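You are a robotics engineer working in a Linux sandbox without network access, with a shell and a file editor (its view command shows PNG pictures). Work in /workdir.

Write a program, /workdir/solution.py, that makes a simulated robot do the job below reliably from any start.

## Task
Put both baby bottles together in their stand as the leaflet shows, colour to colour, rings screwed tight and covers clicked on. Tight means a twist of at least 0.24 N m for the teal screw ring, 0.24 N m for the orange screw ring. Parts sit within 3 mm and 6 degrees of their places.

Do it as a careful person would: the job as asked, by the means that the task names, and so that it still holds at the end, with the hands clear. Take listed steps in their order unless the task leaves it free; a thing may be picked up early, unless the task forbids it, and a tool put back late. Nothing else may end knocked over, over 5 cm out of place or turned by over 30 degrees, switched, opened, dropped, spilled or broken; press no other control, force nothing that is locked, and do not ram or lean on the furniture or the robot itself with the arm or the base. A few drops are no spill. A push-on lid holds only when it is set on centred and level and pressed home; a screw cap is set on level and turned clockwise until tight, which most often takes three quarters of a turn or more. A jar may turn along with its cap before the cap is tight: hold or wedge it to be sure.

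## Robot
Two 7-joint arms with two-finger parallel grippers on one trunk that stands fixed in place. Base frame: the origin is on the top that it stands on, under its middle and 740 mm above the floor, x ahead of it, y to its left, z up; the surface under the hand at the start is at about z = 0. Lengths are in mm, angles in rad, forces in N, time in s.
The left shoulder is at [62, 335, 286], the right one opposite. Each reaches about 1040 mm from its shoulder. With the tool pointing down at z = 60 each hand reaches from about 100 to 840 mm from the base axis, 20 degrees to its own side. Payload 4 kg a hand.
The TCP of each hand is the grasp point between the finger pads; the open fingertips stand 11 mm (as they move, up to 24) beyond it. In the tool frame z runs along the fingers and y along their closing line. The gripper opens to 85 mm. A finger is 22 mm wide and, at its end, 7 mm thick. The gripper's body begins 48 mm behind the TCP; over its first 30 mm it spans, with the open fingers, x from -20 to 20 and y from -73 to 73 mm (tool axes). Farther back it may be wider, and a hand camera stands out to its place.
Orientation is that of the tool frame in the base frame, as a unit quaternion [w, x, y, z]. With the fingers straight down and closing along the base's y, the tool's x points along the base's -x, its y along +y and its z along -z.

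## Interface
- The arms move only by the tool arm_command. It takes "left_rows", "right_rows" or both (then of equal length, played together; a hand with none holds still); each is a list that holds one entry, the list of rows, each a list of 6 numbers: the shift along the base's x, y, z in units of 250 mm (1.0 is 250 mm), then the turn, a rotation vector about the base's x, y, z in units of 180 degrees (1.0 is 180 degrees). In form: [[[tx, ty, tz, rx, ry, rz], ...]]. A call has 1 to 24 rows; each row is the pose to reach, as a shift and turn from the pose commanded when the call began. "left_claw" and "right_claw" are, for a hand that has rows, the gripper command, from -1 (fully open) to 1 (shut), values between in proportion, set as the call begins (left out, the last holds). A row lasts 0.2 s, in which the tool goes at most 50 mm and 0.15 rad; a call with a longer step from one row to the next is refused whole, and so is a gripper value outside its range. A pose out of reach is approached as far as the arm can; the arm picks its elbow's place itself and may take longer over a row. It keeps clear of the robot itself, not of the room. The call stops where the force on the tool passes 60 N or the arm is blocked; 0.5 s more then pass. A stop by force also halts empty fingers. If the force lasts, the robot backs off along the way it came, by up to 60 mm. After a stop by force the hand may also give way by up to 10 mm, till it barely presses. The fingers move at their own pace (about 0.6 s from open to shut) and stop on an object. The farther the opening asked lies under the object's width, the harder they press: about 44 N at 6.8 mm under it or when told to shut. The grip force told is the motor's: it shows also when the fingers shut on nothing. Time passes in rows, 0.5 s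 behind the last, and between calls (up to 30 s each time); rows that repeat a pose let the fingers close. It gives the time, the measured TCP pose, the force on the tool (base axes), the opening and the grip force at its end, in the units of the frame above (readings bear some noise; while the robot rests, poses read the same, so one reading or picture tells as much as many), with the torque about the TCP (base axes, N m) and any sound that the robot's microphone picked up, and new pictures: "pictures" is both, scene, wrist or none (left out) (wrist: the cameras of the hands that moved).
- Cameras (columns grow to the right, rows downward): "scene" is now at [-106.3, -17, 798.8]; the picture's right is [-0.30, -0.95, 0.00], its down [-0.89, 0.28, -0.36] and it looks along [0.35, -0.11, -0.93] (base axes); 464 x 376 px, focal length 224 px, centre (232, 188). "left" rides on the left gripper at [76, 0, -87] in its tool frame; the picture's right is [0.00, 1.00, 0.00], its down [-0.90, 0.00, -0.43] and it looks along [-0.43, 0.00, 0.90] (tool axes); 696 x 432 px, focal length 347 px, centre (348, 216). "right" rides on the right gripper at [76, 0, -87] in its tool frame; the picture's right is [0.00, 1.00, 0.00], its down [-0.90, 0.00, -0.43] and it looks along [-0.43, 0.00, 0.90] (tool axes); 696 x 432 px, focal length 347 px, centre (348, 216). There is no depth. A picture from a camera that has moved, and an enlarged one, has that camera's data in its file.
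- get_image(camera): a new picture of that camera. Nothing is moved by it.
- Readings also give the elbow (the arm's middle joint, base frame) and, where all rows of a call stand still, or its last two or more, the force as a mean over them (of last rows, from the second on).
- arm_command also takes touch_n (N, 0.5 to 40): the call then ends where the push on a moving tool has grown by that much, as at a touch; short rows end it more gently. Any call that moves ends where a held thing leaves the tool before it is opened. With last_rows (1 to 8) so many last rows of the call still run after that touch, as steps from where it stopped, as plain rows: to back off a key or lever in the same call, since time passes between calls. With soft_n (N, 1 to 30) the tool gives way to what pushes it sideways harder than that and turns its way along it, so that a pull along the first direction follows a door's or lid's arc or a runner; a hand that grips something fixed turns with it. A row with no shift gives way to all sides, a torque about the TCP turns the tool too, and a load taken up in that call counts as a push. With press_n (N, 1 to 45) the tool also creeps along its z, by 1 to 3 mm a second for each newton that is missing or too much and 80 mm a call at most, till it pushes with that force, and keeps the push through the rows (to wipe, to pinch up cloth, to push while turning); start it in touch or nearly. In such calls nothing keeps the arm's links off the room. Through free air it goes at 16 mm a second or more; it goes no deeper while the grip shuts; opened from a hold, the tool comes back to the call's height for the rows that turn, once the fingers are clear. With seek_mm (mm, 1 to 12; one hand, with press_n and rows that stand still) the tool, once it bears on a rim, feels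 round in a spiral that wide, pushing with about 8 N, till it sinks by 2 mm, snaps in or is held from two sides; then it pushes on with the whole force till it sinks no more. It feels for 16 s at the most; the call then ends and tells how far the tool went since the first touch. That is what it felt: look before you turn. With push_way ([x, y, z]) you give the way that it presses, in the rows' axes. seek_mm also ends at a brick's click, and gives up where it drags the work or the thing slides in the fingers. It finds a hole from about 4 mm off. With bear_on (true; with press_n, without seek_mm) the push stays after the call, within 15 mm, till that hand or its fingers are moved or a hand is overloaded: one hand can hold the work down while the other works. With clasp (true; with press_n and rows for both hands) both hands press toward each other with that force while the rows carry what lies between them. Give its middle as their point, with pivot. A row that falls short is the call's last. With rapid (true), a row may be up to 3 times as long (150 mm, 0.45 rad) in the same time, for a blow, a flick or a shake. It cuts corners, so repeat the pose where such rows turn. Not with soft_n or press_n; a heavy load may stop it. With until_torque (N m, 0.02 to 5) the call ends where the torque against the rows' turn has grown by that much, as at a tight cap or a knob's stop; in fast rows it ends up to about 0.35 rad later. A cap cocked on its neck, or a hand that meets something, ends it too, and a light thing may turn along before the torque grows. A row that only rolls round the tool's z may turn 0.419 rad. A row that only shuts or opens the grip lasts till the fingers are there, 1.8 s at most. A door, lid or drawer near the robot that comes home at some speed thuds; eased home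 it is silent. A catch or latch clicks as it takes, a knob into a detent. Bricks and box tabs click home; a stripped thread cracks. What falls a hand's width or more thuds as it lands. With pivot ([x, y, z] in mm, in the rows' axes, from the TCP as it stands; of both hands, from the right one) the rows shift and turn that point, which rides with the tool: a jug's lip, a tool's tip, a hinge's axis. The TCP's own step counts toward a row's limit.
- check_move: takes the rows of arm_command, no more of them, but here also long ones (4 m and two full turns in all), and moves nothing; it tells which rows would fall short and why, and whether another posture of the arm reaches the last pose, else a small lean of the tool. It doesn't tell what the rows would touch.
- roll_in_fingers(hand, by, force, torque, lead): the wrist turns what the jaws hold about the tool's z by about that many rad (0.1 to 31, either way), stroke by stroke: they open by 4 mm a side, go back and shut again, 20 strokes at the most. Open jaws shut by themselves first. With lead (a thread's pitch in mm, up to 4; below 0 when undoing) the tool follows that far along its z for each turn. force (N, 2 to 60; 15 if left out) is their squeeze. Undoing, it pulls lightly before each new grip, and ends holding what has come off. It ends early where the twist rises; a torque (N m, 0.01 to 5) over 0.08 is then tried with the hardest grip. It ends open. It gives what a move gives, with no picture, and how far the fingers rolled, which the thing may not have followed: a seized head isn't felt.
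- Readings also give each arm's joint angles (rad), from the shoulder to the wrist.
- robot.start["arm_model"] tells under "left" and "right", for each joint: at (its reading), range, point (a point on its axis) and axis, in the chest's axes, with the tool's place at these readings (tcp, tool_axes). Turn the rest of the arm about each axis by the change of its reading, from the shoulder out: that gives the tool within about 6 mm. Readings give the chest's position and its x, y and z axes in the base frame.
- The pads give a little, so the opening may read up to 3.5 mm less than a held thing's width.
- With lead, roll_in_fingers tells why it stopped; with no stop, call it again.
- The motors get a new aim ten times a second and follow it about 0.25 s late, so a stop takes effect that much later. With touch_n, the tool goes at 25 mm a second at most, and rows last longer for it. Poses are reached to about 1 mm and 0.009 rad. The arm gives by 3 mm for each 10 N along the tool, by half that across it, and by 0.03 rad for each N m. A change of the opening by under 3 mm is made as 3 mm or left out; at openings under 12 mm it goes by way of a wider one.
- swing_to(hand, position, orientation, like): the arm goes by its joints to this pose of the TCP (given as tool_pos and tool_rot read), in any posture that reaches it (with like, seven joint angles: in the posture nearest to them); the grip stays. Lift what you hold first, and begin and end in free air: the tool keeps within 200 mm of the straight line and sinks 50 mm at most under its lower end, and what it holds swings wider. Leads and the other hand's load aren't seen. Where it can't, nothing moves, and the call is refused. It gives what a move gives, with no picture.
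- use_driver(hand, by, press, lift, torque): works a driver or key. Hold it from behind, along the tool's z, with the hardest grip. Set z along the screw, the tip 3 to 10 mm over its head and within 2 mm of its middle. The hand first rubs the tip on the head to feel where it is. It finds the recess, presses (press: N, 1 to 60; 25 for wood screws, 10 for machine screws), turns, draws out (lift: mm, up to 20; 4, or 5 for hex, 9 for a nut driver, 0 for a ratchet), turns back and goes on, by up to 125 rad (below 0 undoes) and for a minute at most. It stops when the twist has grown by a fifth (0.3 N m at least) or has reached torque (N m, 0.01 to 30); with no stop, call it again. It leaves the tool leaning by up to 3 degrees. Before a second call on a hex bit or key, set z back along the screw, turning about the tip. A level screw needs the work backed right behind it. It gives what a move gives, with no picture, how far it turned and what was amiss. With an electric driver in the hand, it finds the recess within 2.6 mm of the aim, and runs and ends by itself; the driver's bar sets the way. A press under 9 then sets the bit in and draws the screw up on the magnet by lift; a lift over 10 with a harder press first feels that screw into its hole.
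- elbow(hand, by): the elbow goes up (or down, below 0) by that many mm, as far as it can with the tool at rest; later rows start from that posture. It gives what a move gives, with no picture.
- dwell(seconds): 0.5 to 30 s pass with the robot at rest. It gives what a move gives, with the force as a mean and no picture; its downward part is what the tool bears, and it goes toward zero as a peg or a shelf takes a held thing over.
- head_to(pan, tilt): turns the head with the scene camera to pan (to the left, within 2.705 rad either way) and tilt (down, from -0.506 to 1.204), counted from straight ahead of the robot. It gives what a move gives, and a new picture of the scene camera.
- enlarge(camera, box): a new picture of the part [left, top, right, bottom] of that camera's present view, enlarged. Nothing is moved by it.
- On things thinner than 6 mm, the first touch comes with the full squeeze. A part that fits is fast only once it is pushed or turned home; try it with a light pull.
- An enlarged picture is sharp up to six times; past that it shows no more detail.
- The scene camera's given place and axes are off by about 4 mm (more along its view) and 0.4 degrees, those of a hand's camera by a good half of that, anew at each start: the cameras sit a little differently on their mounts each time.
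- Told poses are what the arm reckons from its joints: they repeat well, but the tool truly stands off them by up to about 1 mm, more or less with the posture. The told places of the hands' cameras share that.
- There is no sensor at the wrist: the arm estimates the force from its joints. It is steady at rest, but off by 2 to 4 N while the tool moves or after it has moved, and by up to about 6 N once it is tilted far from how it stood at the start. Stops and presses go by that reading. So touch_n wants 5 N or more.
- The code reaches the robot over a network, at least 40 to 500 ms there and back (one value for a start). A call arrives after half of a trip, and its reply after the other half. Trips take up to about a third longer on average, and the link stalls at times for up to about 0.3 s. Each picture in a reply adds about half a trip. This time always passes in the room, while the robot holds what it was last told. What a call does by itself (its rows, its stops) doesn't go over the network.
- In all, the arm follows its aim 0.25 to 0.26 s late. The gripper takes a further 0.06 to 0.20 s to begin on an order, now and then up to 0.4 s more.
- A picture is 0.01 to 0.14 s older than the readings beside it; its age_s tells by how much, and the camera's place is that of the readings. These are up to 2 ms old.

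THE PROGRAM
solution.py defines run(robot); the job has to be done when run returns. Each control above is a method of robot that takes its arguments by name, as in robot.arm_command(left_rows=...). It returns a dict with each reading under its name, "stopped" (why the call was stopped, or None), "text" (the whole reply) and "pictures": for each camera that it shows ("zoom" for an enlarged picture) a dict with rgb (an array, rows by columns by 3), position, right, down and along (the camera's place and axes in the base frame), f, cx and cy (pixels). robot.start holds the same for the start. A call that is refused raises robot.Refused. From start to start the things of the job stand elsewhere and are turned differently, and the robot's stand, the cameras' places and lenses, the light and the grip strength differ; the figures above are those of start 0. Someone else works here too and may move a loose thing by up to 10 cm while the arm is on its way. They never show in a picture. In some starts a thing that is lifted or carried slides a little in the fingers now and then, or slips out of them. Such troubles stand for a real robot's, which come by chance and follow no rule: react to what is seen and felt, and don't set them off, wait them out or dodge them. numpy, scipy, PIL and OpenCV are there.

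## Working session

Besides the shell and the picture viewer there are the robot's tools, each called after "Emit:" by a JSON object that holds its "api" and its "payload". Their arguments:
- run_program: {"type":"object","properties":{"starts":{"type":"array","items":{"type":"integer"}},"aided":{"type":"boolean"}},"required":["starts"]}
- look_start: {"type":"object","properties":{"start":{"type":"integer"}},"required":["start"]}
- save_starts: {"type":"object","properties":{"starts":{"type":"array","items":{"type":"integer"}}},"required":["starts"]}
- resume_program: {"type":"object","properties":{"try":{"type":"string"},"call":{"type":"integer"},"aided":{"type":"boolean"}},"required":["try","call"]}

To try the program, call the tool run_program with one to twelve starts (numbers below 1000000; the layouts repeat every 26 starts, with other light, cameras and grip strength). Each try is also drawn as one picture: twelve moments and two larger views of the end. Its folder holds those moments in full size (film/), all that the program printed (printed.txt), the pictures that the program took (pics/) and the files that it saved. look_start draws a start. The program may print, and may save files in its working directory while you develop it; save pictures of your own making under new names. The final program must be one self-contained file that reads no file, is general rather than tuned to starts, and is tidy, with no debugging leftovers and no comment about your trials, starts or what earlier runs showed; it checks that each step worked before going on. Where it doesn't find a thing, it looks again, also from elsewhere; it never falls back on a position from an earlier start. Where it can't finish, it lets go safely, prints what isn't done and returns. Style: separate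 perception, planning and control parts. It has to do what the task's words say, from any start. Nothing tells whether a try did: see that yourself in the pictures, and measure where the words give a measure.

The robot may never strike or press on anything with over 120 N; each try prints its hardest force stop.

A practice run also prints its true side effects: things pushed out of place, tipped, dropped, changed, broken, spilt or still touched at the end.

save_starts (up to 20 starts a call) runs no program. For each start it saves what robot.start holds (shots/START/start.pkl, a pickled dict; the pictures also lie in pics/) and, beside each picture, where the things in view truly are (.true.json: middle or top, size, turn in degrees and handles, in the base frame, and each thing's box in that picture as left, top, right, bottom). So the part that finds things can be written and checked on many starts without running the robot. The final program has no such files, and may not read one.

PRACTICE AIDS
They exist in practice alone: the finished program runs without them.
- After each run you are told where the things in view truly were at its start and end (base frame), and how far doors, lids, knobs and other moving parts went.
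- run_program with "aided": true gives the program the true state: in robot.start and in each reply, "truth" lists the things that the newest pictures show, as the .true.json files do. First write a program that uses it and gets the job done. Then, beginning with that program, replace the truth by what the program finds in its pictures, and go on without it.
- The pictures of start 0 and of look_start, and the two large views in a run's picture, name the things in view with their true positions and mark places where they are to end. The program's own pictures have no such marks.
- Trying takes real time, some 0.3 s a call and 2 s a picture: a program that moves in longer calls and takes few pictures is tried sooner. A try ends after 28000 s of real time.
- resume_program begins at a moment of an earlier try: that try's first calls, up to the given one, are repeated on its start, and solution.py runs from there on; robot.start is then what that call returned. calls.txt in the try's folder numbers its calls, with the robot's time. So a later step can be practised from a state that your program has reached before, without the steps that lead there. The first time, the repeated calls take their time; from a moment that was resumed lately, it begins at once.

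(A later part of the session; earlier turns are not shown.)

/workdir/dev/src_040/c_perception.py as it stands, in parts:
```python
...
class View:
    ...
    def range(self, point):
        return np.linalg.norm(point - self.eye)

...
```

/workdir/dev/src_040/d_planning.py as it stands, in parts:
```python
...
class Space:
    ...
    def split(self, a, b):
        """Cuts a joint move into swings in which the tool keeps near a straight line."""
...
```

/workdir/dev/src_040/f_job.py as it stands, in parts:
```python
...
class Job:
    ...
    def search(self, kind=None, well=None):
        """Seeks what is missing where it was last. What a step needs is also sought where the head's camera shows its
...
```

View /workdir/runs/040_start268/film.png

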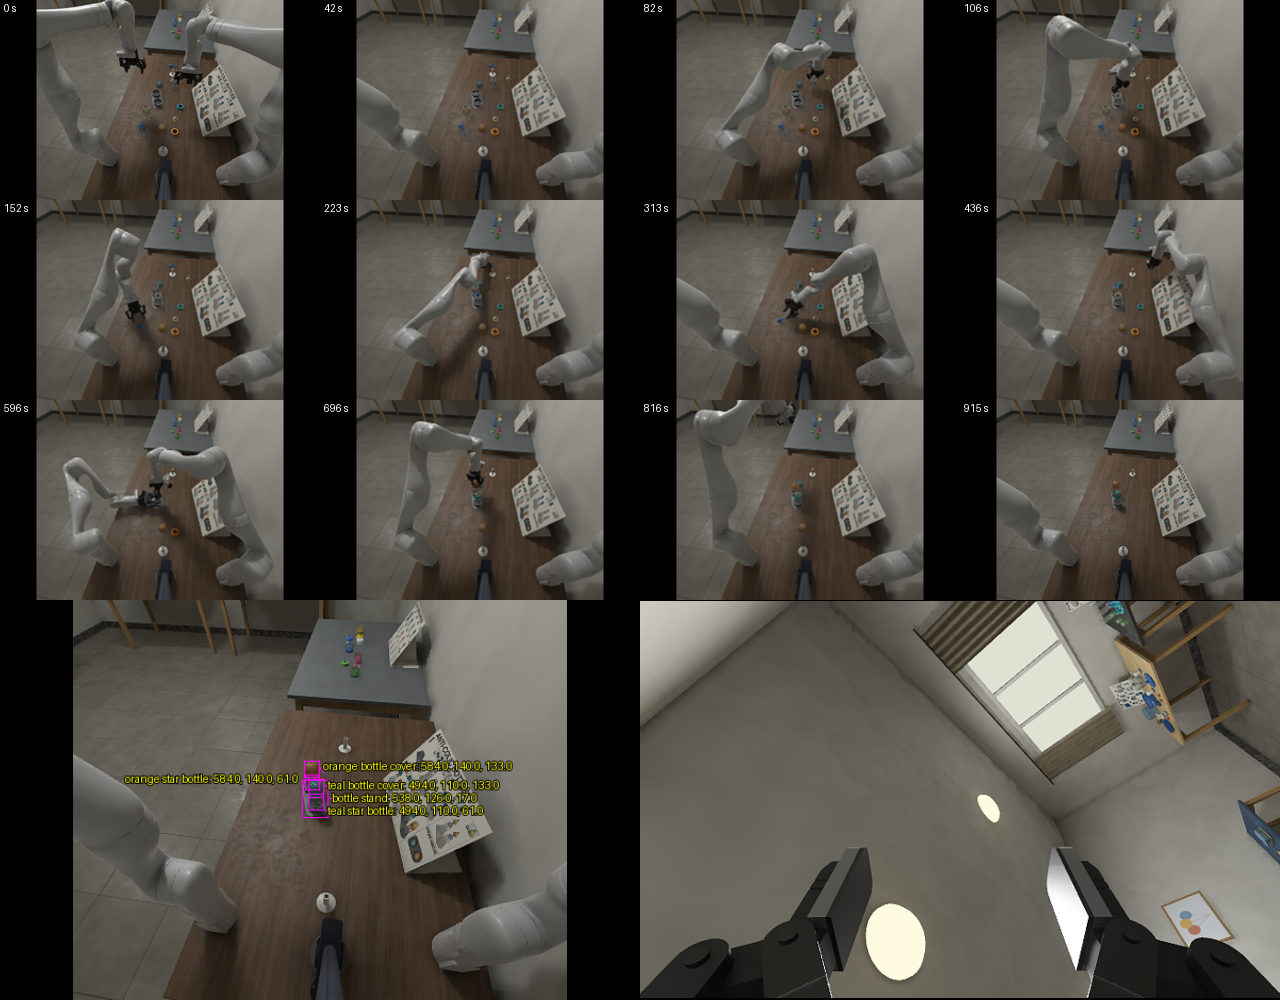

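```bash
cd /workdir; cat > dev/ends.py <<'E'
"""contact sheet of the last wrist picture of each run of a batch, cropped round the stand"""
import sys,glob,json,cv2,numpy as np,re
ims=[]
for r in sorted(glob.glob(f'/workdir/runs/{sys.argv[1]}_*')):
    ps=sorted([p for p in glob.glob(r+'/pics/*.png') if re.search('_(left|right).png',p)],key=lambda p:int(p.split('/')[-1].split('_')[0]))
    im=cv2.imread(ps[int(sys.argv[2]) if len(sys.argv)>2 else -1]); im=im[40:400,168:528]
    im=np.clip(im*(110/im.mean()),0,255).astype(np.uint8)
    cv2.putText(im,r[-3:],(3,16),0,0.6,(0,255,255),2); ims.append(im)
while len(ims)%4: ims.append(ims[0]*0)
cv2.imwrite('/workdir/view/v.png',np.vstack([np.hstack(ims[i:i+4]) for i in range(0,len(ims),4)]))
E
python dev/ends.py 040
```

```text
(no output)
```

View /workdir/view/v.png

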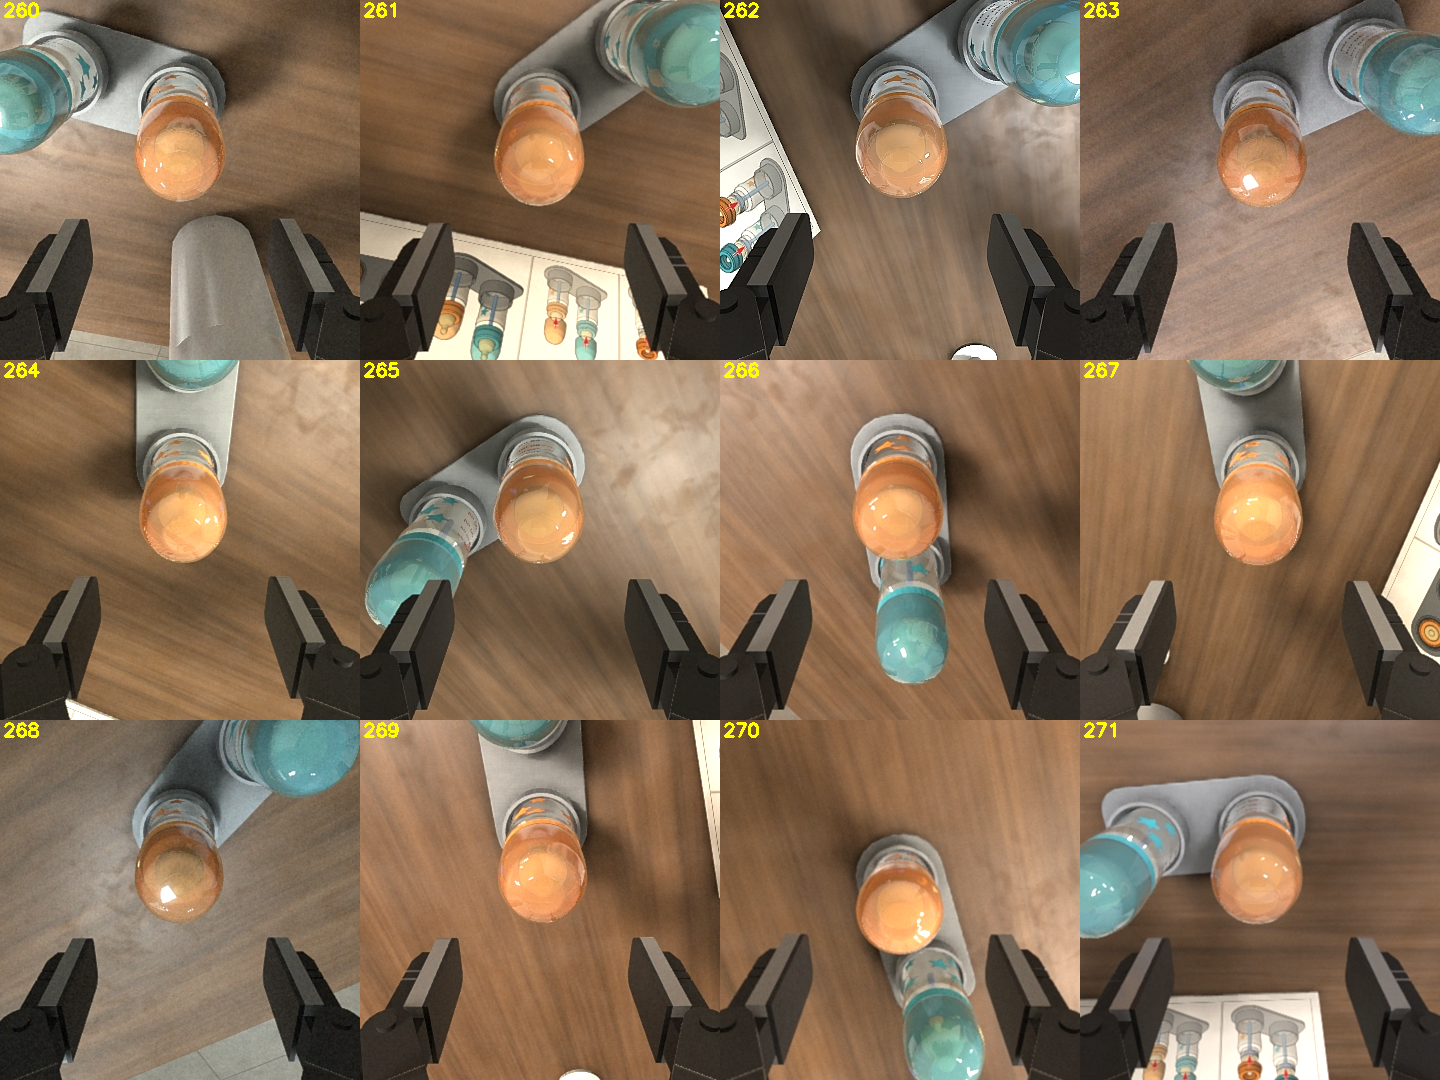

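```bash
cd /workdir; cat src/a_geometry.py | sed -n 1,105p; cat src/f_job.py | sed -n 1,290p
```

```text
"""Puts two baby bottles together in their stand.

The file has five parts: geometry and the shapes of the things, perception, planning, control, and the job.
Lengths are in mm, angles in rad, forces in N. A pose is a 4 x 4 matrix.
"""
from contextlib import contextmanager
from copy import copy
from dataclasses import dataclass, field, replace

import cv2
import numpy as np
from scipy import ndimage
from scipy.spatial.transform import Rotation

# ======================================================================================================================
# Geometry
# ======================================================================================================================

X, Y, Z = np.eye(3)
ORIGIN = np.zeros(3)


def unit(v):
    v = np.asarray(v, float)
    return v / np.maximum(np.linalg.norm(v, axis=-1, keepdims=True), 1e-12)


def rot_about(axis, angle):
    """Rotation matrices about one unit axis, for an angle or an array of angles."""
    x, y, z = axis
    k = np.array([[0, -z, y], [z, 0, -x], [-y, x, 0.0]])
    angle = np.asarray(angle, float)[..., None, None]
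    return np.eye(3) + np.sin(angle) * k + (1 - np.cos(angle)) * (k @ k)


def rot_between(a, b):
    """The least rotation that takes one direction into another."""
    cross = np.cross(a, b)
    return rot_about(unit(cross), np.arctan2(np.linalg.norm(cross), a @ b))


def frame(pos=ORIGIN, rot=np.eye(3)):
    pos, rot = np.asarray(pos, float), np.asarray(rot, float)
    pose = np.zeros(np.broadcast_shapes(pos.shape[:-1], rot.shape[:-2]) + (4, 4))
    pose[..., :3, :3], pose[..., :3, 3], pose[..., 3, 3] = rot, pos, 1
    return pose


def turn(axis, angle):
    return frame(ORIGIN, rot_about(axis, angle))


def moved(pose, shift):
    return frame(pose[..., :3, 3] + shift, pose[..., :3, :3])


def backed(tool, distance):
    """A tool pose drawn back along its fingers."""
    return moved(tool, -distance * tool[..., :3, 2])


def apply(pose, points):
    return points @ np.swapaxes(pose[..., :3, :3], -1, -2) + pose[..., None, :3, 3]


def along(pos, axis):
    """The pose with z along the axis and y level."""
    axis = unit(axis)
    side = unit(np.cross(Z, axis)) if abs(axis[2]) < 0.99999 else Y
    side = unit(side - axis * (side @ axis))
    return frame(pos, np.c_[np.cross(side, axis), side, axis])


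def tilt_of(pose):
    return float(np.arccos(np.clip(pose[2, 2], -1, 1)))


def distance(a, b):
    return float(np.linalg.norm(a[:3, 3] - b[:3, 3]))


def circle(radius, height, x=0.0, y=0.0, count=48):
    angle = np.linspace(0, 2 * np.pi, count, endpoint=False)
    return np.c_[x + radius * np.cos(angle), y + radius * np.sin(angle), np.full(count, float(height))]


def lathe(*profile, x=0.0):
    """Points of a convex body of revolution, from pairs of radius and height."""
    return np.concatenate([circle(radius, height, x) for radius, height in profile])


def box(xs, ys, zs):
    return np.array([(x, y, z) for x in xs for y in ys for z in zs], float)


DIRECTIONS = np.concatenate([circle(np.cos(e), np.sin(e), count=16) for e in np.radians([-68, -45, -20, 0, 20, 45, 68])]
                            + [[Z, -Z]])


def sleeve(centres, radii):
    """Convex pieces, each the hull of two balls that follow one another."""
    balls = np.array(centres)[:, None] + np.array(radii)[:, None, None] * DIRECTIONS
    return list(np.concatenate([balls[1:], balls[:-1]], axis=1))


# ======================================================================================================================
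# The job
# ======================================================================================================================

TIGHT = 0.24  # N m
ATTEMPTS = 8


def aimed(tool, hold, goal):
    """The tool pose, turned as little as need be, that brings a held part's origin and axis to those of the goal."""
    rot = rot_between((tool @ hold)[:3, 2], goal[:3, 2]) @ tool[:3, :3]
    return frame(goal[:3, 3] - rot @ hold[:3, 3], rot)


class Job:
    def __init__(self, robot):
        self.link, self.world = Link(robot), World()
        self.eyes = Eyes(self.world)
        chest = robot.start["chest position"]
        arms = {side: ArmModel(joints, chest) for side, joints in robot.start["arm_model"].items()}
        self.hands = {side: Hand(self.link, side, arm) for side, arm in arms.items()}
        self.planner = Planner(arms, self.world, lambda side: self.hands[side].joints)
        self.vain_searches = 0

    def run(self):
        if self.attempt(self.survey):
            self.assemble()
        for holder in self.world.all("holder"):
            self.attempt(self.slide_home, holder)
        for hand in self.hands.values():
            self.recover(hand)
            self.attempt(self.park, hand)
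        left = [f"the {kind} of the {well} bottle" for kind, well in self.world.open_steps()]
        print("Not done: " + ", ".join(left) if left else "Both bottles are put together.")

    def report(self, text):
        print(f"{self.link.readings['clock']:.0f} s: {text}")

    def attempt(self, action, *arguments):
        try:
            action(*arguments)
            return True
        except Exception as trouble:
            if not isinstance(trouble, Trouble): DEBUG('CRASH', __import__('traceback').format_exc())
            self.report(trouble)
            return False

    def assemble(self):
        tried = []
        while (steps := self.world.open_steps()) and tried.count(steps[0]) < ATTEMPTS and self.vain_searches < 2:
            tried.append(steps[0])
            if not self.attempt(self.step, *steps[0]):
                self.world.upset = True
                for hand in self.hands.values():
                    self.recover(hand)

    def step(self, kind, well):
        self.search(kind, well)
        part = next((thing for thing in self.world.mounted(well) if thing.kind == kind), None)
        if not part or not self.seated(part):
            part = self.bring(kind, well, part)
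        if kind == "ring":
            if part.pose[2, 3] > RING_TIGHT + 2:
                self.screw(part)
            self.tighten(part)
        if kind == "cover":
            self.click(part)
        part.done = True
        self.report(f"the {kind} of the {well} bottle is in place")

    # ---- Looking

    def robot_pieces(self, hands=True):
        arms = [hand.arm.pieces(hand.joints) for hand in self.hands.values()]
        return MAST_PIECES + [piece for arm in arms for piece in (arm if hands else arm[:-4])]

    def look(self, hand):
        """A view from a hand's camera, in which the hand's load is measured anew."""
        picture = self.link.picture(hand.side)
        view = self.eyes.hand_view(picture, self.robot_pieces(hands=False), hand.side, hand.pose, hand.width)
        if hand.load:
            hand.load.pose = hand.pose @ hand.hold
            if not hand.grips or not self.eyes.in_hand(view, hand.load, hand.pose, hand.width):
                raise Trouble(f"the {hand.load} has slipped in or out of the {hand.side} hand")
            hand.hold = np.linalg.inv(hand.pose) @ hand.load.pose
        return view

    def overview(self):
        """Goes over the table with the head's camera. Gives its view."""
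        for hand in self.hands.values():
            self.park(hand)
        view = View(self.link.picture("scene"), self.robot_pieces())
        if not self.world.all("stand"):
            self.eyes.room(view)
        tiles = [self.link.picture("scene", window) for window in windows(view, self.world.table)]
        view = View(mosaic(tiles), view.robot)
        self.eyes.review(view)
        return view

    def look_at(self, place, views=None):
        """Looks at a place with a hand's camera. The view is added to those given, and taken from another side."""
        views = [] if views is None else views
        lookout = self.planner.lookout(place, [view.eye for view in views])
        if lookout:
            self.go(self.hands[lookout[0]], lookout[1])
            views.append(self.look(self.hands[lookout[0]]))
            self.eyes.review(views[-1])

    def all_over(self, start):
        """Places that cover the table, the nearest to a start first."""
        places = apply(self.world.table.pose, box((-450, -150, 150, 450), (-260, 0, 260), (0,)))
        return sorted(places, key=lambda place: np.linalg.norm(place - start))

    def survey(self):
        self.eyes.room(View(self.link.readings["pictures"]["scene"], self.robot_pieces()))
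        self.overview()
        for place in self.all_over(500 * X):
            if self.world.missing():
                self.attempt(self.look_at, place)
        for hand in self.hands.values():
            any(self.attempt(self.calibrate, hand, *option) for option in self.planner.roll_overs(hand.side))
        self.attempt(self.search)
        self.search("stand")
        self.look_at(self.world.all("stand")[0].middle())

    def calibrate(self, hand, thing, postures):
        views, tools = [], []
        for q in postures:
            self.go(hand, q)
            views.append(self.look(hand))
            tools.append(hand.pose)
        self.eyes.review(views[0])
        if not self.eyes.calibrate(hand.side, thing, views, tools):
            raise Trouble(f"the {hand.side} camera's views of the {thing} do not agree")

    def search(self, kind=None, well=None):
        """Seeks what is missing where it was last. What a step needs is also sought where the head's camera shows its
        colour, and then everywhere."""
        def needed(thing):
            wanted = thing.kind == kind and thing.colour in (None, well) and not self.world.loose(kind, well)
            return wanted or thing.kind == "stand" or kind is None

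        def places(thing):
            yield thing.middle()
            if needed(thing):
                top = TableMap(self.overview(), self.world.table, self.world.things)
                yield from top.spots(model(thing.kind, thing.colour))[:4]
                yield from self.all_over(thing.middle())

        sought = []
        while missing := [thing for thing in self.world.missing() if sought.count(thing) <= 2 * needed(thing)]:
            sought.append(thing := min(missing, key=lambda thing: thing.kind != "stand"))
            if not any(self.examine(thing, place) for place in places(thing)) and needed(thing):
                self.vain_searches += 1
                raise Trouble(f"the {thing} is not to be found")
        if any(map(needed, self.world.missing())):
            raise Trouble("things keep going missing")

    def examine(self, thing, place):
        """Seeks a lost thing round a place from three sides, and once more where its colour showed."""
        for _ in range(2):
            views = []
            for _ in range(3):
                if place is not None and thing in self.world.lost:
                    self.attempt(self.look_at, place, views)
            sought = thing in self.world.lost and thing.kind in ORDER and len(views) > 1
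            place = self.eyes.examine(views, thing, place) if sought else None
        return thing not in self.world.lost

    def check_stand(self, hand, well):
        """Measures a well and what it holds from where a hand is."""
        if not self.eyes.on_stand(self.look(hand), well):
            raise Trouble(f"the stand or the top of its {well} bottle is not where it was")

    # ---- Moving about

    def travel(self, hand, q):
        space = self.planner.space(hand.side)
        way = space.path(hand.joints, q, hand.balls(), self.planner.rng)
        if not way:
            raise Trouble(f"no free path for the {hand.side} arm")
        for posture in way:
            hand.swing(posture)

    def park(self, hand):
        rest = self.planner.rest(hand.side)
        if np.abs(hand.joints - rest).max() > 0.15:
            self.travel(hand, rest)

    def go(self, hand, q):
        """Travels to a posture once the other arm is out of the way."""
        self.park(self.hands[self.planner.other(hand.side)])
        self.travel(hand, q)

    def clear_way(self, hand, goal, close):
        """Whether the tool can go straight to the goal."""
        space = self.planner.space(hand.side, close=close)
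        return np.isfinite(space.track(hand.joints[None], hand.pose[None], goal[None], hand_balls(hand.width))[1][0])

    def withdraw(self, hand):
        """Takes a hand and its load out from among the things, straight up or back along its fingers."""
        balls = hand.balls()
        rise = min(130, 170 - (apply(hand.pose, balls[:, :3])[:, 2] - balls[:, 3]).min())
        goals = np.array([moved(hand.pose, rise * Z), moved(hand.pose, 0.75 * rise * Z), moved(hand.pose, rise / 2 * Z),
                          backed(hand.pose, 60), moved(hand.pose, rise / 4 * Z)])
        q, miss = hand.arm.follow(np.tile(hand.joints, (len(goals), 1)), goals, 8)
        clear = self.planner.space(hand.side, close=self.world.things).spare(q, hand_balls(hand.width)) > 0
        if rise > 20:
            hand.glide(goals[np.argmax(2 * ((miss < 2) & (hand.arm.room(q) > 0.03)) + clear)], step=15)

    def recover(self, hand):
        """Frees a hand after trouble: what it still holds goes back on the table."""
        for _ in range(3):
            if hand.load and hand.grips:
                self.attempt(self.withdraw, hand)
                self.attempt(self.put_down, hand)
        if hand.load and hand.grips:
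            self.attempt(hand.glide, moved(hand.pose, -hand.pose[2, 3] * Z), 10, 6)
        if hand.load or hand.width < 60:
            if hand.load:
                hand.load.pose = hand.pose @ hand.hold
                self.world.lose(hand.load)
            hand.load = None
            self.attempt(hand.grip, min(85, hand.width + 16))
        self.attempt(self.withdraw, hand)

    # ---- Taking and setting down

    def bring(self, kind, well, part=None):
        """Mounts a part, by way of a handier place on the table if no one grasp will do."""
        for _ in range(6):
            self.search(kind, well)
            candidates = [part] if part and part.well else self.world.loose(kind, well)
            grasps = [(self.planner.direct(thing, well), thing) for thing in candidates]
            direct = sorted((pair for pair in grasps if pair[0]), key=lambda pair: pair[0].cost)
            grasp, thing = direct[0] if direct else (self.planner.relay(candidates[0], well), candidates[0])
            if not grasp:
                grasp, thing = self.planner.make_room(thing, well) or (None, thing)
            if not grasp and not (grasp := self.planner.nudge(thing)):
                self.planner.failed.clear()
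                self.doubt(thing)
                raise Trouble(f"no way to take the {thing}")
            hand = self.hands[grasp.side]
            if self.take(hand, thing, grasp):
                if direct and hand.width < grasp.squeeze + 10 and self.mount(hand, well):
                    return thing
                self.put_down(hand, well)
        raise Trouble(f"the {kind} has not reached its place yet")

    def take(self, hand, part, grasp):
        """Grips and lifts a part. Gives False, with nothing touched, if it is not as the grasp was planned for."""
        planned = part.pose @ grasp.tool
        self.planner.failed.add(grasp.key)
        hand.grip(grasp.opening)
        self.go(hand, grasp.posture)
        for stand_off in (HOVER / 2, 0):
            view = self.look(hand)
            seen = part in self.eyes.review(view) or (part.well and self.eyes.set_on(view, part))
            tool = part.pose @ grasp.tool
            elsewhere = np.abs(tool - planned)[:3, :3].max() > 0.3 or distance(tool, planned) > (30 if stand_off else 8)
            if seen and elsewhere:
                self.planner.failed.discard(grasp.key)
            if not seen or elsewhere or not self.clear_way(hand, tool, [part] + self.world.mounted(part.well or "")):
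                DEBUG('take off', part, seen, elsewhere)
                self.doubt(part)
                hand.glide(backed(hand.pose, 0 if stand_off else HOVER / 2))
                return False
            planned = tool
            if hand.glide(backed(tool, stand_off), step=20 if stand_off else 5, touch=None if stand_off else 9):
                self.doubt(part)
                raise Trouble(f"the hand met something on its way to the {part}")
        hand.settle(tool)
        if grasp.shove is not None:
            part.home = part.pose[:3, 3]
            hand.grip(grasp.squeeze)
            hand.glide(moved(tool, grasp.shove), step=4, touch=9)
            hand.grip(grasp.opening)
            part.pose, part.doubt = moved(part.pose, (hand.pose - tool)[:3, 3] * (1, 1, 0)), UNKNOWN
            hand.glide(backed(hand.pose, HOVER), step=15)
            self.doubt(part)
            self.eyes.review(self.look(hand))
            return False
        hand.grip(grasp.squeeze)
        if not hand.grips:
            self.doubt(part)
            raise Trouble(f"the fingers missed the {part}")
        hand.load, hand.hold, part.well = part, grasp.hold, None
        self.world.things.remove(part)
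        self.planner.failed.discard(grasp.key)
        self.link.heard.clear()
```

```bash
cd /workdir; cat src/f_job.py | sed -n 290,530p
```

```text
        self.link.heard.clear()
        hand.glide(moved(hand.pose, grasp.lift * Z), step=15)
        self.look(hand)
        return True

    def mount(self, hand, well):
        """Sets the held part on its bottle. Gives False, still holding it, if it cannot be done with this hold."""
        part, entry = hand.load, FITTINGS[hand.load.kind].entry

        def aim(height):
            """The tool pose that holds the part so high over its seat, or no lower than where it is let go."""
            seat = self.world.seat(part.kind, well)
            lowest = distance(release_pose(seat, part.kind, hand.hold), seat)
            return aimed(hand.pose, hand.hold, moved(seat, max(height, lowest) * Z))

        for _ in range(3):
            tools, costs, looks = self.planner.mountings(hand.side, part, hand.hold, well)
            if not len(tools):
                return False
            best = np.argmin(costs + self.planner.effort(hand.side, looks))
            self.go(hand, looks[best])
            self.check_stand(hand, well)
            if distance(aim(0), tools[best]) < 25 and self.clear_way(hand, aim(entry + 12), self.world.mounted(well)):
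                break
        else:
            return False
        if not any(self.lower(hand, well, aim) for _ in range(2)):
            return False
        self.let_go(hand)
        part.pose, part.well, part.doubt = self.world.seat(part.kind, well), well, 1.5**2 * np.eye(2)
        hand.glide(moved(hand.pose, 35 * Z), step=15)
        if not self.eyes.set_on(self.look(hand), part):
            self.world.lose(part)
        hand.glide(moved(hand.pose, 25 * Z), step=20)
        if not self.seated(part):
            raise Trouble(f"the {part} does not sit right")
        return True

    def lower(self, hand, well, aim):
        """Lowers the held part onto its seat, with looks on the way. Where it is blocked, lifts it and gives False."""
        part, fit = hand.load, FITTINGS[hand.load.kind]

        def sinks():
            hand.glide(moved(aim(0), -0.7 * Z), step=5 if part.kind == "vent" else 3, touch=6)
            DEBUG('lower', part, (hand.pose - aim(0))[:3, 3].round(1), hand.reading('ft_force'), hand.width, hand.reading('grip_force'))
            return hand.pose[2, 3] < aim(0)[2, 3] + 4

        for height in (fit.entry + 12, min(fit.entry + 6, 24))[:1 if part.kind == "vent" else 2]:
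            if hand.glide(aim(height), step=15 if height > fit.entry else 5, touch=9 if height < fit.entry else None):
                break
            self.check_stand(hand, well)
            hand.settle(aim(height))
        else:
            if sinks():
                return True
            if part.kind in SOFT and hand.pose[2, 3] < aim(14)[2, 3]:
                hand.grip(fit.width - 0.6)  # squeezed out of round, it jams
                if sinks():
                    return True
                hand.grip(fit.squeeze)
        hand.glide(moved(hand.pose, (aim(fit.entry + 12) - hand.pose)[2, 3] * Z), step=10)
        return False

    def put_down(self, hand, well=None):
        part = hand.load
        found = well and self.planner.set_down(hand.side, part, hand.hold, well)
        found = found or self.planner.set_down(hand.side, part, hand.hold)
        if not found:
            raise Trouble(f"no place to set the {part} down")
        tool, posture = found
        goal = tool @ hand.hold
        self.go(hand, posture)
        self.eyes.review(self.look(hand))
        tool = aimed(hand.pose, hand.hold, goal)
        hand.glide(moved(tool, 42 * Z))
        if not self.clear_way(hand, moved(tool, 3 * Z), []):
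            raise Trouble(f"the place for the {part} is not clear")
        hand.glide(tool, step=5, touch=6)
        self.let_go(hand)
        part.pose, part.doubt = resting(part.kind, part.pose), UNKNOWN
        hand.glide(moved(hand.pose, 42 * Z), step=15)
        hand.glide(backed(hand.pose, HOVER))
        self.doubt(part)
        self.eyes.review(self.look(hand))

    def doubt(self, part):
        """Has a loose part looked at from all sides before it is taken again, if it may have tipped."""
        if self.world.upset and part.kind in ORDER and part in self.world.things and not part.well:
            self.world.lose(part)

    def slide_home(self, thing):
        grasp = thing.home is not None and self.planner.slide(thing, thing.home - thing.pose[:3, 3])
        if grasp:
            self.take(self.hands[grasp.side], thing, grasp)

    def let_go(self, hand):
        hand.load.pose = hand.pose @ hand.hold
        hand.grip(max(hand.width, FITTINGS[hand.load.kind].width) + 14)
        self.world.things.append(hand.load)
        hand.load = None

    def seated(self, part):
        """Whether a part, as last seen, sits on what lies under it."""
        if not part.well:
            return False
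        under = [thing for thing in self.world.mounted(part.well) if ORDER.index(thing.kind) < ORDER.index(part.kind)]
        centre = under[-1].pose[:3, 3] if under else self.world.well_place(part.well)
        height = part.pose[2, 3] - FITTINGS[part.kind].seat
        return np.linalg.norm((part.middle() - centre)[:2]) < 4 and tilt_of(part.pose) < 0.12 and -8 < height < 4

    # ---- Screwing and clicking

    def come_over(self, part, height, width, opening, leans=(0,)):
        """Brings a hand straight above a mounted part. Gives the hand, and its pose with the tips at the height."""
        for _ in range(3):
            options = self.planner.from_above(part, height, width, opening, leans)[:30]
            if not options:
                break
            if part.kind == "ring":
                rolls = [sum(self.planner.free_roll(side, q, part.well)) for side, _, q in options]
                options = [option for option, roll in zip(options, rolls) if roll > 0.8 * max(rolls)]
            side, tool, q = options[0]
            hand, before = self.hands[side], part.pose
            hand.grip(max(opening, 64))
            self.go(hand, q)
            self.check_stand(hand, part.well)
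            if distance(part.pose, before) < 15:
                return hand, moved(tool, (part.pose - before)[:3, 3])
        raise Trouble(f"no hand can come over the {part}")

    def roll(self, hand, angle, place):
        """Turns an open hand clockwise about the vertical, and brings it upright to the place."""
        heading = np.arctan2(-hand.pose[1, 0], -hand.pose[0, 0])
        for share in np.linspace(0, 1, int(abs(angle) / 2.8) + 2)[1:]:
            hand.glide(frame(place) @ turn(Z, heading - share * angle) @ DOWN)

    def screw(self, ring):
        """Runs a ring down its thread, stroke by stroke, with the fingertips pressing on its ledge."""
        hand, tool = self.come_over(ring, RING_LEDGE, 48.4, 64)
        if hand.glide(moved(tool, 4 * Z), step=5, touch=9):
            raise Trouble("the hand met something on its way to the ring")
        start, turned, sunk = ring.pose[2, 3], 0.0, 0.0
        needed = (start - RING_TIGHT) / LEAD + 1.5
        while turned < needed or (turned < 18 and ring.pose[2, 3] > RING_TIGHT + 1):
            back, forth = self.planner.free_roll(hand.side, hand.joints, ring.well)
            if back + forth < 0.5:
                raise Trouble("no room to turn the ring")
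            place = tool[:3, 3] + (ring.pose[2, 3] - start) * Z
            stroke = min(back + forth, max(2, needed - turned + 0.1))
            self.roll(hand, -back, place + 4 * Z)
            self.roll(hand, 0, place + 1.5 * Z)
            hand.grip(0)
            if not 44 < hand.width < 56:
                raise Trouble("the fingers missed the ring")
            stopped, height, count = hand.press(10), hand.pose[2, 3], int(stroke) + 1
            for _ in range(count):
                if not stopped:
                    stopped = hand.screw(stroke / count, 10 if turned < 2.5 else 20, place)
                    turned += stroke / count
            sunk += height - hand.pose[2, 3]
            ring.pose = frame([*ring.pose[:2, 3], np.clip(start - min(sunk, turned * LEAD), RING_TIGHT, start)])
            DEBUG('stroke', round(turned, 1), round(sunk, 1), round(height - place[2], 1), hand.width)
            hand.grip(62)
            hand.ease_off(20)
            if stopped:
                raise Trouble(stopped)
        self.withdraw(hand)
        if ring.pose[2, 3] > RING_TIGHT + 2:
            raise Trouble(f"the {ring} has not run down its thread")

    @contextmanager
    def around(self, reach, thing):
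        """Has a hand stand open round a mounted thing, and takes it out again afterwards."""
        hand, before = self.hands[reach.side], thing.pose[:3, 3]
        hand.grip(70)
        self.travel(hand, reach.outside)
        self.check_stand(hand, thing.well)
        if np.linalg.norm(thing.pose[:3, 3] - before) > 10:
            raise Trouble("the stand has been moved")
        far, near, tool = moved(np.array(reach.poses), (thing.pose[:3, 3] - before) * (1, 1, 0))
        try:
            hand.glide(near, step=20)
            if hand.glide(tool, step=5, touch=9):
                raise Trouble(f"the hand met something on its way to the {thing}")
            hand.settle(tool)
            yield hand
        finally:
            hand.grip(70)
            hand.glide(near, step=15)
            hand.glide(far)
            self.park(hand)

    def tighten(self, ring):
        """Twists a ring while the other hand holds the bottle and measures the twist."""
        bottle = self.world.mounted(ring.well)[0]
        reaches = self.planner.twisting(bottle, ring)
        if not reaches:
            raise Trouble(f"no way to hold the {bottle} and twist its ring")
        self.park(self.hands[reaches[1].side])
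        with self.around(reaches[0], bottle) as holder:
            holder.grip(30)
            with self.around(reaches[1], ring) as turner:
                start, idle = turner.pose, holder.torque(4)
                for stroke in range(6):
                    turner.grip(0)
                    if not (holder.grips and turner.grips):
                        raise Trouble(f"the hands missed the {bottle} or its ring")
                    for _ in range(4):
                        if turner.twist(SWEEP / 4, ring.pose[:3, 3]) or holder.torque(3) - idle > 2.2 * TIGHT:
                            break
                        DEBUG('   step', Rotation.from_matrix(turner.pose[:3, :3] @ start[:3, :3].T).as_rotvec().round(3), (turner.pose - start)[:3, 3].round(1), round(-holder.reading('torque')[2] - idle, 2), holder.width, turner.width)
                    twist = holder.torque(8) - idle
                    DEBUG('twist', round(twist, 2), round(idle, 2), holder.reading('torque'), turner.reading('torque'), holder.reading('grip_force'), turner.reading('grip_force'), holder.width, turner.width)
                    if twist > (1.7 if stroke < 3 else 1.4) * TIGHT:
                        return self.report(f"the {ring} took a twist of {twist:.2f} N m")
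                    turner.grip(66)
                    turner.settle(start)
        ring.pose = moved(ring.pose, 3 * Z)
        raise Trouble(f"the {ring} took only {twist:.2f} N m")

    def click(self, cover):
        """Presses a cover home with the shut fingers. Its snap and the height of its top tell that it is on."""
        hand, tool = self.come_over(cover, 47, 0, 0, (0, 0.25, 0.5))
        hand.grip(0)
        hand.glide(moved(tool, 10 * Z), step=20)
        hand.glide(moved(tool, -5 * Z), step=3, touch=6)
        hand.press(25, rows=8)
        top = cover.pose[2, 3] + 47 + (hand.pose - tool)[2, 3]
        hand.ease_off(25)
        self.withdraw(hand)
        DEBUG('click', top, self.link.heard)
        snapped = any("snap" in sound for sound in self.link.heard)
        if top > FITTINGS["cover"].seat + 47 + (3.5 if snapped else 1.5):
            cover.pose = frame([*cover.pose[:2, 3], top - 47])
            raise Trouble(f"the {cover} has not clicked home")


def run(robot):
    Job(robot).run()
```

```bash
cd /workdir; sed -n 1,330p src/d_planning.py
```

```text
# ======================================================================================================================
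# Planning: arm model, clearance, paths and grasps
# ======================================================================================================================

DOWN = frame(ORIGIN, np.diag([-1.0, 1, -1]))  # the fingers straight down
SPINS = np.linspace(0, 2 * np.pi, 24, endpoint=False)
CAMERA = np.array([76.0, 0, -87])  # in the tool frame
HOVER = 70  # how far the hand stands back to look at what it is about to reach for
SWEEP = 0.24  # how far a ring is turned in one stroke while the other hand holds the bottle


class ArmModel:
    """Kinematics of one arm, for many postures at once."""

    def __init__(self, model, chest):
        rot, shift, points, axes = np.eye(3), np.array(chest, float), [], []
        for at, point, axis in zip(model["at"], np.array(model["point"]), unit(model["axis"])):
            points.append(rot @ point + shift)
            axes.append(rot @ axis)
            back = rot_about(axis, -at)
            shift = shift + rot @ (point - back @ point)
            rot = rot @ back
        self.points, self.axes = np.array(points), np.array(axes)
        self.tcp = rot @ model["tcp"] + shift
        self.tool = Rotation.from_matrix(rot @ np.array(model["tool_axes"]).T).as_matrix()
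        self.low, self.high = np.array(model["range"]).T
        self.signs = np.sign(self.axes.sum(axis=1))
        self.shoulder = np.r_[self.points[0, :2], self.points[1, 2]]
        self.upper, self.fore, self.hand = np.diff(np.r_[self.points[[1, 3, 5], 2], self.tcp[2]])

    def forward(self, q):
        """The tool poses, and a point on each joint's axis with that axis."""
        q = np.atleast_2d(q)
        rot, shift = np.tile(np.eye(3), (len(q), 1, 1)), np.zeros((len(q), 3))
        points, axes = np.empty((len(q), 7, 3)), np.empty((len(q), 7, 3))
        for j in range(7):
            points[:, j] = rot @ self.points[j] + shift
            axes[:, j] = rot @ self.axes[j]
            rot = rot @ rot_about(self.axes[j], q[:, j])
            shift = points[:, j] - rot @ self.points[j]
        return frame(rot @ self.tcp + shift, rot @ self.tool), points, axes

    def follow(self, q, goal, rounds=4):
        """The postures next to q that reach the goals, and by how much they miss them."""
        q = np.array(np.atleast_2d(q))
        for left in range(rounds, -1, -1):
            tool, points, axes = self.forward(q)
            twist = np.cross(tool[:, :3, :3], goal[..., :3, :3], axis=-2).sum(axis=-1) / 2
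            miss = np.c_[goal[..., :3, 3] - tool[:, :3, 3], 300 * twist]
            if left:
                jac = np.concatenate([np.cross(axes, tool[:, None, :3, 3] - points), 300 * axes], axis=2)
                gram = jac.transpose(0, 2, 1) @ jac + 60 * np.eye(6)
                q += np.clip((jac @ np.linalg.solve(gram, miss[..., None]))[..., 0], -0.3, 0.3)
        return q, np.linalg.norm(miss, axis=1)

    def postures(self, goals, swivels=(0, -0.45, 0.45, -0.9, 0.9)):
        """Postures that reach the goals with the elbow swivelled from its highest place, with their goals' indices."""
        line = goals[:, :3, 3] - self.hand * goals[:, :3, 2] - self.shoulder
        far = np.linalg.norm(line, axis=1)
        bend = np.arccos(np.clip((far**2 - self.upper**2 - self.fore**2) / (2 * self.upper * self.fore), -1, 1))
        near = np.flatnonzero((bend > 0.2) & (bend < self.high[3]))
        index, swivel, back, flip = (g.ravel() for g in np.meshgrid(near, swivels, (1, -1), (1, -1), indexing="ij"))
        line, far, bend = line[index], far[index], bend[index]
        out = unit(line)
        up = unit(Z - out[:, 2:] * out)
        lift = np.arcsin(self.fore * np.sin(bend) / far)[:, None]
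        side = np.cos(swivel)[:, None] * up + np.sin(swivel)[:, None] * np.cross(out, up)
        upper = np.cos(lift) * out + np.sin(lift) * side
        q1, q2 = np.arctan2(back * upper[:, 1], back * upper[:, 0]), back * np.arccos(np.clip(upper[:, 2], -1, 1))
        rot = rot_about(Z, q1) @ rot_about(Y, q2)
        fore = np.einsum("nji,nj->ni", rot, line - self.upper * upper)
        q3 = np.arctan2(fore[:, 1], fore[:, 0])
        m = (rot @ rot_about(Z, q3) @ rot_about(Y, bend)).transpose(0, 2, 1) @ goals[index, :3, :3] @ self.tool.T
        q5, q6 = np.arctan2(flip * m[:, 1, 2], flip * m[:, 0, 2]), flip * np.arccos(np.clip(m[:, 2, 2], -1, 1))
        q7 = np.arctan2(flip * m[:, 2, 1], -flip * m[:, 2, 0])
        q = np.c_[q1, q2, q3, bend, q5, q6, q7] * self.signs
        keep = (self.room(q) > 0.03) & (np.abs(q1) < 2.4) & (np.abs(q3) < 2.2)
        index = index[keep]
        q, miss = self.follow(q[keep], goals[index])
        return index[miss < 1], q[miss < 1]

    def room(self, q):
        """The least angle that any joint has left to its end."""
        return np.minimum(q - self.low, self.high - q).min(axis=-1)

    def awkwardness(self, q):
        """Grows near the joints' ends and near postures in which a straight move needs fast joints."""
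        def under(limit, value):
            return np.maximum(0, 1 - value / limit)
        return 3 * under(0.45, self.room(q)) + 2 * under(0.7, q[:, 3]) + 2 * under(0.45, np.abs(q[:, 5]))

    def balls(self, q, hand):
        """Centres and radii of balls that cover the upper arm (4), the forearm (5) and the given hand."""
        tool, points, _ = self.forward(q)
        shoulder, elbow, wrist = (points[:, j, None] for j in (1, 3, 5))
        upper = shoulder + np.array([0.3, 0.53, 0.77, 1])[:, None] * (elbow - shoulder)
        fore = elbow + np.linspace(0.2, 1, 5)[:, None] * (wrist - elbow)
        centres = np.concatenate([upper, fore, apply(tool, hand[:, :3])], axis=1)
        return centres, np.r_[56, 56, 56, 63, 54, 52, 50, 50, 55, hand[:, 3]]

    def pieces(self, q):
        """Convex pieces that cover the arm, from its column to the fingertips."""
        centres, radii = self.balls(q, np.array([(0, 0, -250, 48), (0, 0, -140, 60), (0, 0, -80, 80), (0, 0, 0, 55.0)]))
        return sleeve(np.r_[[self.shoulder * (1, 1, 0), self.shoulder], centres[0]], np.r_[55, 55, radii])


class Solid:
    """A convex obstacle, with the gap that close work needs from it and the gap that a path should keep."""

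    def __init__(self, points, radius=0.0, rot=np.eye(3), need=3.0, wish=35.0):
        self.normals = DIRECTIONS @ rot.T
        self.offsets = (points @ self.normals.T).max(axis=0) + radius
        self.centre = (points.min(axis=0) + points.max(axis=0)) / 2
        self.size = np.linalg.norm(points - self.centre, axis=1).max() + radius
        self.need, self.wish = need, wish

    @classmethod
    def rod(cls, start, end, radius, need):
        rot = along(start, np.subtract(end, start))[:3, :3]
        return cls(np.array([start, end], float), radius, rot, need, need + 20)

    def gaps(self, centres, radii):
        offset = centres - self.centre
        gaps = np.sqrt(np.einsum("nsi,nsi->ns", offset, offset)) - self.size - radii
        rows, columns = np.nonzero(gaps < self.wish + 10)
        gaps[rows, columns] = (centres[rows, columns] @ self.normals.T - self.offsets).max(axis=1) - radii[columns]
        return gaps.min(axis=1)


@dataclass
class Wall:
    """All that lies beyond a plane."""
    normal: np.ndarray
    offset: float
    need: float
    wish: float

    def gaps(self, centres, radii):
        return (self.offset - centres @ self.normal - radii).min(axis=1)


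class Brink(Wall):
    """An open edge of the table. It bars only a load, whose points have no radius, so that what slips stays on top."""

    def gaps(self, centres, radii):
        return (self.offset - centres[:, radii == 0] @ self.normal).min(axis=1, initial=1000)


MAST = [Solid(lathe((52, 0), (52, 35)), need=10, wish=30), Solid(box((-130, 72), (-30, 30), (35, 115)), need=12),
        Solid.rod((0, 0, 100), (-150, 0, 700), 28, 25), Solid.rod((-150, 0, 800), (-150, 0, 830), 110, 25)]


def hand_balls(width, load=None):
    """Balls that cover the hand, and points of the load, which is a thing whose pose is in the tool frame."""
    balls = gripper_pieces(width)
    if load:
        points = np.concatenate(load.pieces())[::8]
        balls.append(np.c_[points, np.zeros(len(points))])
    return np.concatenate(balls)


class Space:
    """The free space of one arm."""

    def __init__(self, arm, world, other, other_q, close=(), absent=()):
        """The hand may brush the things in close; those in absent are left out."""
        self.arm = arm
        self.solids = [Wall(-Z, 0, 0.3, 170 if world.missing() else 120)] + MAST
        self.solids += [Wall(normal, offset, 5, 25) if walled else Brink(normal, offset, -60, 130)
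                        for normal, offset, walled in world.edges]
        for thing in world.obstacles():
            if thing not in absent:
                need = -2.5 if thing in close else 12 if thing.kind == "leaflet" else 3
                self.solids += [Solid(piece, rot=thing.pose[:3, :3], need=need) for piece in thing.pieces()]
        self.column = Solid.rod(arm.shoulder * (1, 1, 0), arm.shoulder, 55, 12)
        self.solids.append(Solid.rod(other.shoulder * (1, 1, 0), other.shoulder, 60, 15))
        tool, points, _ = (value[0] for value in other.forward(other_q))
        joints = [other.shoulder, points[3], points[5], backed(tool, 195)[:3, 3]]
        self.solids += [Solid.rod(a, b, radius, 15) for a, b, radius in zip(joints, joints[1:], (62, 56, 50))]
        *fingers, body = gripper_pieces(66)
        self.solids += [Solid(apply(tool, group[:, :3]), group[:, 3].max(), tool[:3, :3], 6, 20)
                        for group in fingers + list(body[:, None])]
        self.need = np.array([solid.need for solid in self.solids] + [self.column.need, 12])
        self.wish = np.array([solid.wish for solid in self.solids] + [self.column.wish, 30])

    def gaps(self, q, hand):
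        """For each posture, the gaps to all obstacles and to the arm itself."""
        centres, radii = self.arm.balls(q, hand)
        own = np.linalg.norm(centres[:, :3, None] - centres[:, None, 9:], axis=3) - radii[:3, None] - radii[9:]
        gaps = [solid.gaps(centres, radii) for solid in self.solids]
        return np.stack(gaps + [self.column.gaps(centres[:, 5:], radii[5:]), own.min(axis=(1, 2))], axis=1)

    def spare(self, q, hand):
        """The least gap beyond what is needed, the table aside, or below 0 where the arm meets something."""
        spare = self.gaps(q, hand) - self.need
        return np.where(spare[:, 0] < 0, spare[:, 0], spare[:, 1:].min(axis=1))

    def hand_fits(self, tools, hand):
        centres = apply(tools, hand[:, :3])
        return np.all([solid.gaps(centres, hand[:, 3]) > solid.need for solid in self.solids], axis=0)

    def track(self, q, starts, goals, hand):
        """Follows straight moves of the tool. Gives the last postures and a cost, which is infinite where it fails."""
        q, cost = q.copy(), np.zeros(len(q))
        shift = goals[:, :3, 3] - starts[:, :3, 3]
        steps = int(np.linalg.norm(shift, axis=1).max(initial=0) // 36) + 1
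        for step in range(1, steps + 1):
            live = np.flatnonzero(np.isfinite(cost))
            after, miss = self.arm.follow(q[live], moved(goals[live], shift[live] * (step / steps - 1)), 3)
            smooth = (miss < 1.5) & (np.abs(after - q[live]).max(axis=1, initial=0) < 0.45)
            cost[live] = np.maximum(cost[live], np.where(smooth, self.cost(after, hand), np.inf))
            q[live] = after
        return q, cost

    def cost(self, q, hand):
        spare = self.spare(q, hand)
        cost = self.arm.awkwardness(q) + 2 * np.maximum(0, 1 - spare / 15)
        return np.where((spare > 0) & (self.arm.room(q) > 0.07), cost, np.inf)

    def options(self, tools, hand, ways):
        """Postures at the tool poses from which each way, a list of (poses, hand), can be followed.

        Gives the index of the pose, the cost, and the postures at the end of each way."""
        fits = np.flatnonzero(self.hand_fits(tools, hand))
        index, q = self.arm.postures(tools[fits])
        index, ends = fits[index], []
        cost = self.cost(q, hand)
        for way in ways:
            starts, end = tools, q
            for goals, way_hand in way:
                keep = np.isfinite(cost)
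                index, cost, q, end, ends = index[keep], cost[keep], q[keep], end[keep], [e[keep] for e in ends]
                end, way_cost = self.track(end, starts[index], goals[index], way_hand)
                cost, starts = np.maximum(cost, way_cost), goals
            ends.append(end)
        keep = np.isfinite(cost)
        cost = cost + 0.3 * np.abs(q[:, 2])
        return index[keep], cost[keep], [end[keep] for end in ends]

    def path(self, start, goal, hand, rng):
        """Postures between which the joints can move in straight lines from start to goal, or None."""
        at_ends = self.gaps(np.array([start, goal]), hand).min(axis=0)
        for wish in (self.wish, (self.wish + self.need) / 2):
            limit = np.minimum(wish, at_ends - np.clip(0.25 * (at_ends - self.need), 1.5, None))

            def advance(a, b):
                """The farthest free posture on the line from a to b."""
                steps = np.linspace(a, b, int(np.abs(b - a) @ (40, 40, 30, 30, 18, 18, 6) / 1.5) + 2)
                blocked = np.flatnonzero((self.gaps(steps[1:], hand) < limit).any(axis=1))
                return steps[blocked[0]] if len(blocked) else b

            way = self.connect(start, goal, advance, rng)
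            if way:
                return self.shorten(way, advance, rng)
        return None

    def connect(self, start, goal, advance, rng):
        """Grows a tree of postures from each end until the two meet."""
        if advance(start, goal) is goal:
            return [start, goal]
        trees = [[start]], [[goal]]
        for attempt in range(250):
            own, other = trees[attempt % 2], trees[1 - attempt % 2]
            aim = start + rng.random() * (goal - start) + rng.normal(0, 0.3 + attempt / 200, 7)
            aim[1] *= rng.random()
            aim = np.clip(aim, self.arm.low + 0.15, self.arm.high - 0.15)
            branch = min(own, key=lambda b: np.abs(b[-1] - aim).sum())
            new = branch[-1] + 0.85 * (advance(branch[-1], aim) - branch[-1])
            if np.abs(new - branch[-1]).max() > 0.05:
                own.append(branch + [new])
                meet = min(other, key=lambda b: np.abs(b[-1] - new).sum())
                if advance(meet[-1], new) is new:
                    way = own[-1] + meet[::-1]
                    return way if own is trees[0] else way[::-1]
        return None

    def shorten(self, way, advance, rng):
        def free(a, b):
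            return advance(a, b) is b
        for _ in range(12):
            for i in range(len(way) - 2, 0, -1):
                before, after = way[i - 1], way[i + 1]
                nearer = way[i] + (before + rng.random() * (after - before) - way[i]) * rng.uniform(0.2, 0.6, 7)
                if free(before, after):
                    del way[i]
                elif free(before, nearer) and free(nearer, after):
                    way[i] = nearer
        return [q for a, b in zip(way, way[1:]) for q in self.split(a, b)]

    def split(self, a, b):
        """Cuts a joint move into swings in which the tool keeps near a straight line."""
        places = self.arm.forward(np.linspace(a, b, 13))[0][:, :3, 3]
        stray = np.linalg.norm(places - np.linspace(places[0], places[-1], 13), axis=1).max()
        if stray < 130 and places[:, 2].min() > places[[0, -1], 2].min() - 25:
            return [b]
        return self.split(a, (a + b) / 2) + self.split((a + b) / 2, b)


@dataclass
class Grasp:
    side: str
    tool: np.ndarray  # the tool's pose in the part's frame, as the part lies
    hold: np.ndarray  # the part's pose in the tool frame, once it is held
    opening: float
    squeeze: float
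    posture: np.ndarray = None  # at the hover pose
    lifted: np.ndarray = None  # the posture after the lift
    lift: float = 0.0
    cost: float = 0.0
    key: tuple = ()
    shove: np.ndarray = None  # a shift over the table that takes the place of the lift


@dataclass
class Reach:
    side: str
    poses: list  # of the tool, from outside to the grasp
    outside: np.ndarray  # the posture at the first pose
    there: np.ndarray  # and at the last
    cost: float


def pinch(height, width, lean, spin=0.0, depth=5):
    """The tool's pose in a part's frame, with the lowest point of the pads at the given height."""
    corner = (11 - depth) * np.clip(-lean / 0.45, -1, 1)
    drop = depth * np.cos(lean) + (11 - abs(corner)) * abs(np.sin(lean))
    from_axis = frame([-corner, 0, depth - finger_tip(width)])
    return frame((height + drop) * Z) @ turn(Z, spin) @ turn(Y, lean) @ DOWN @ from_axis
```

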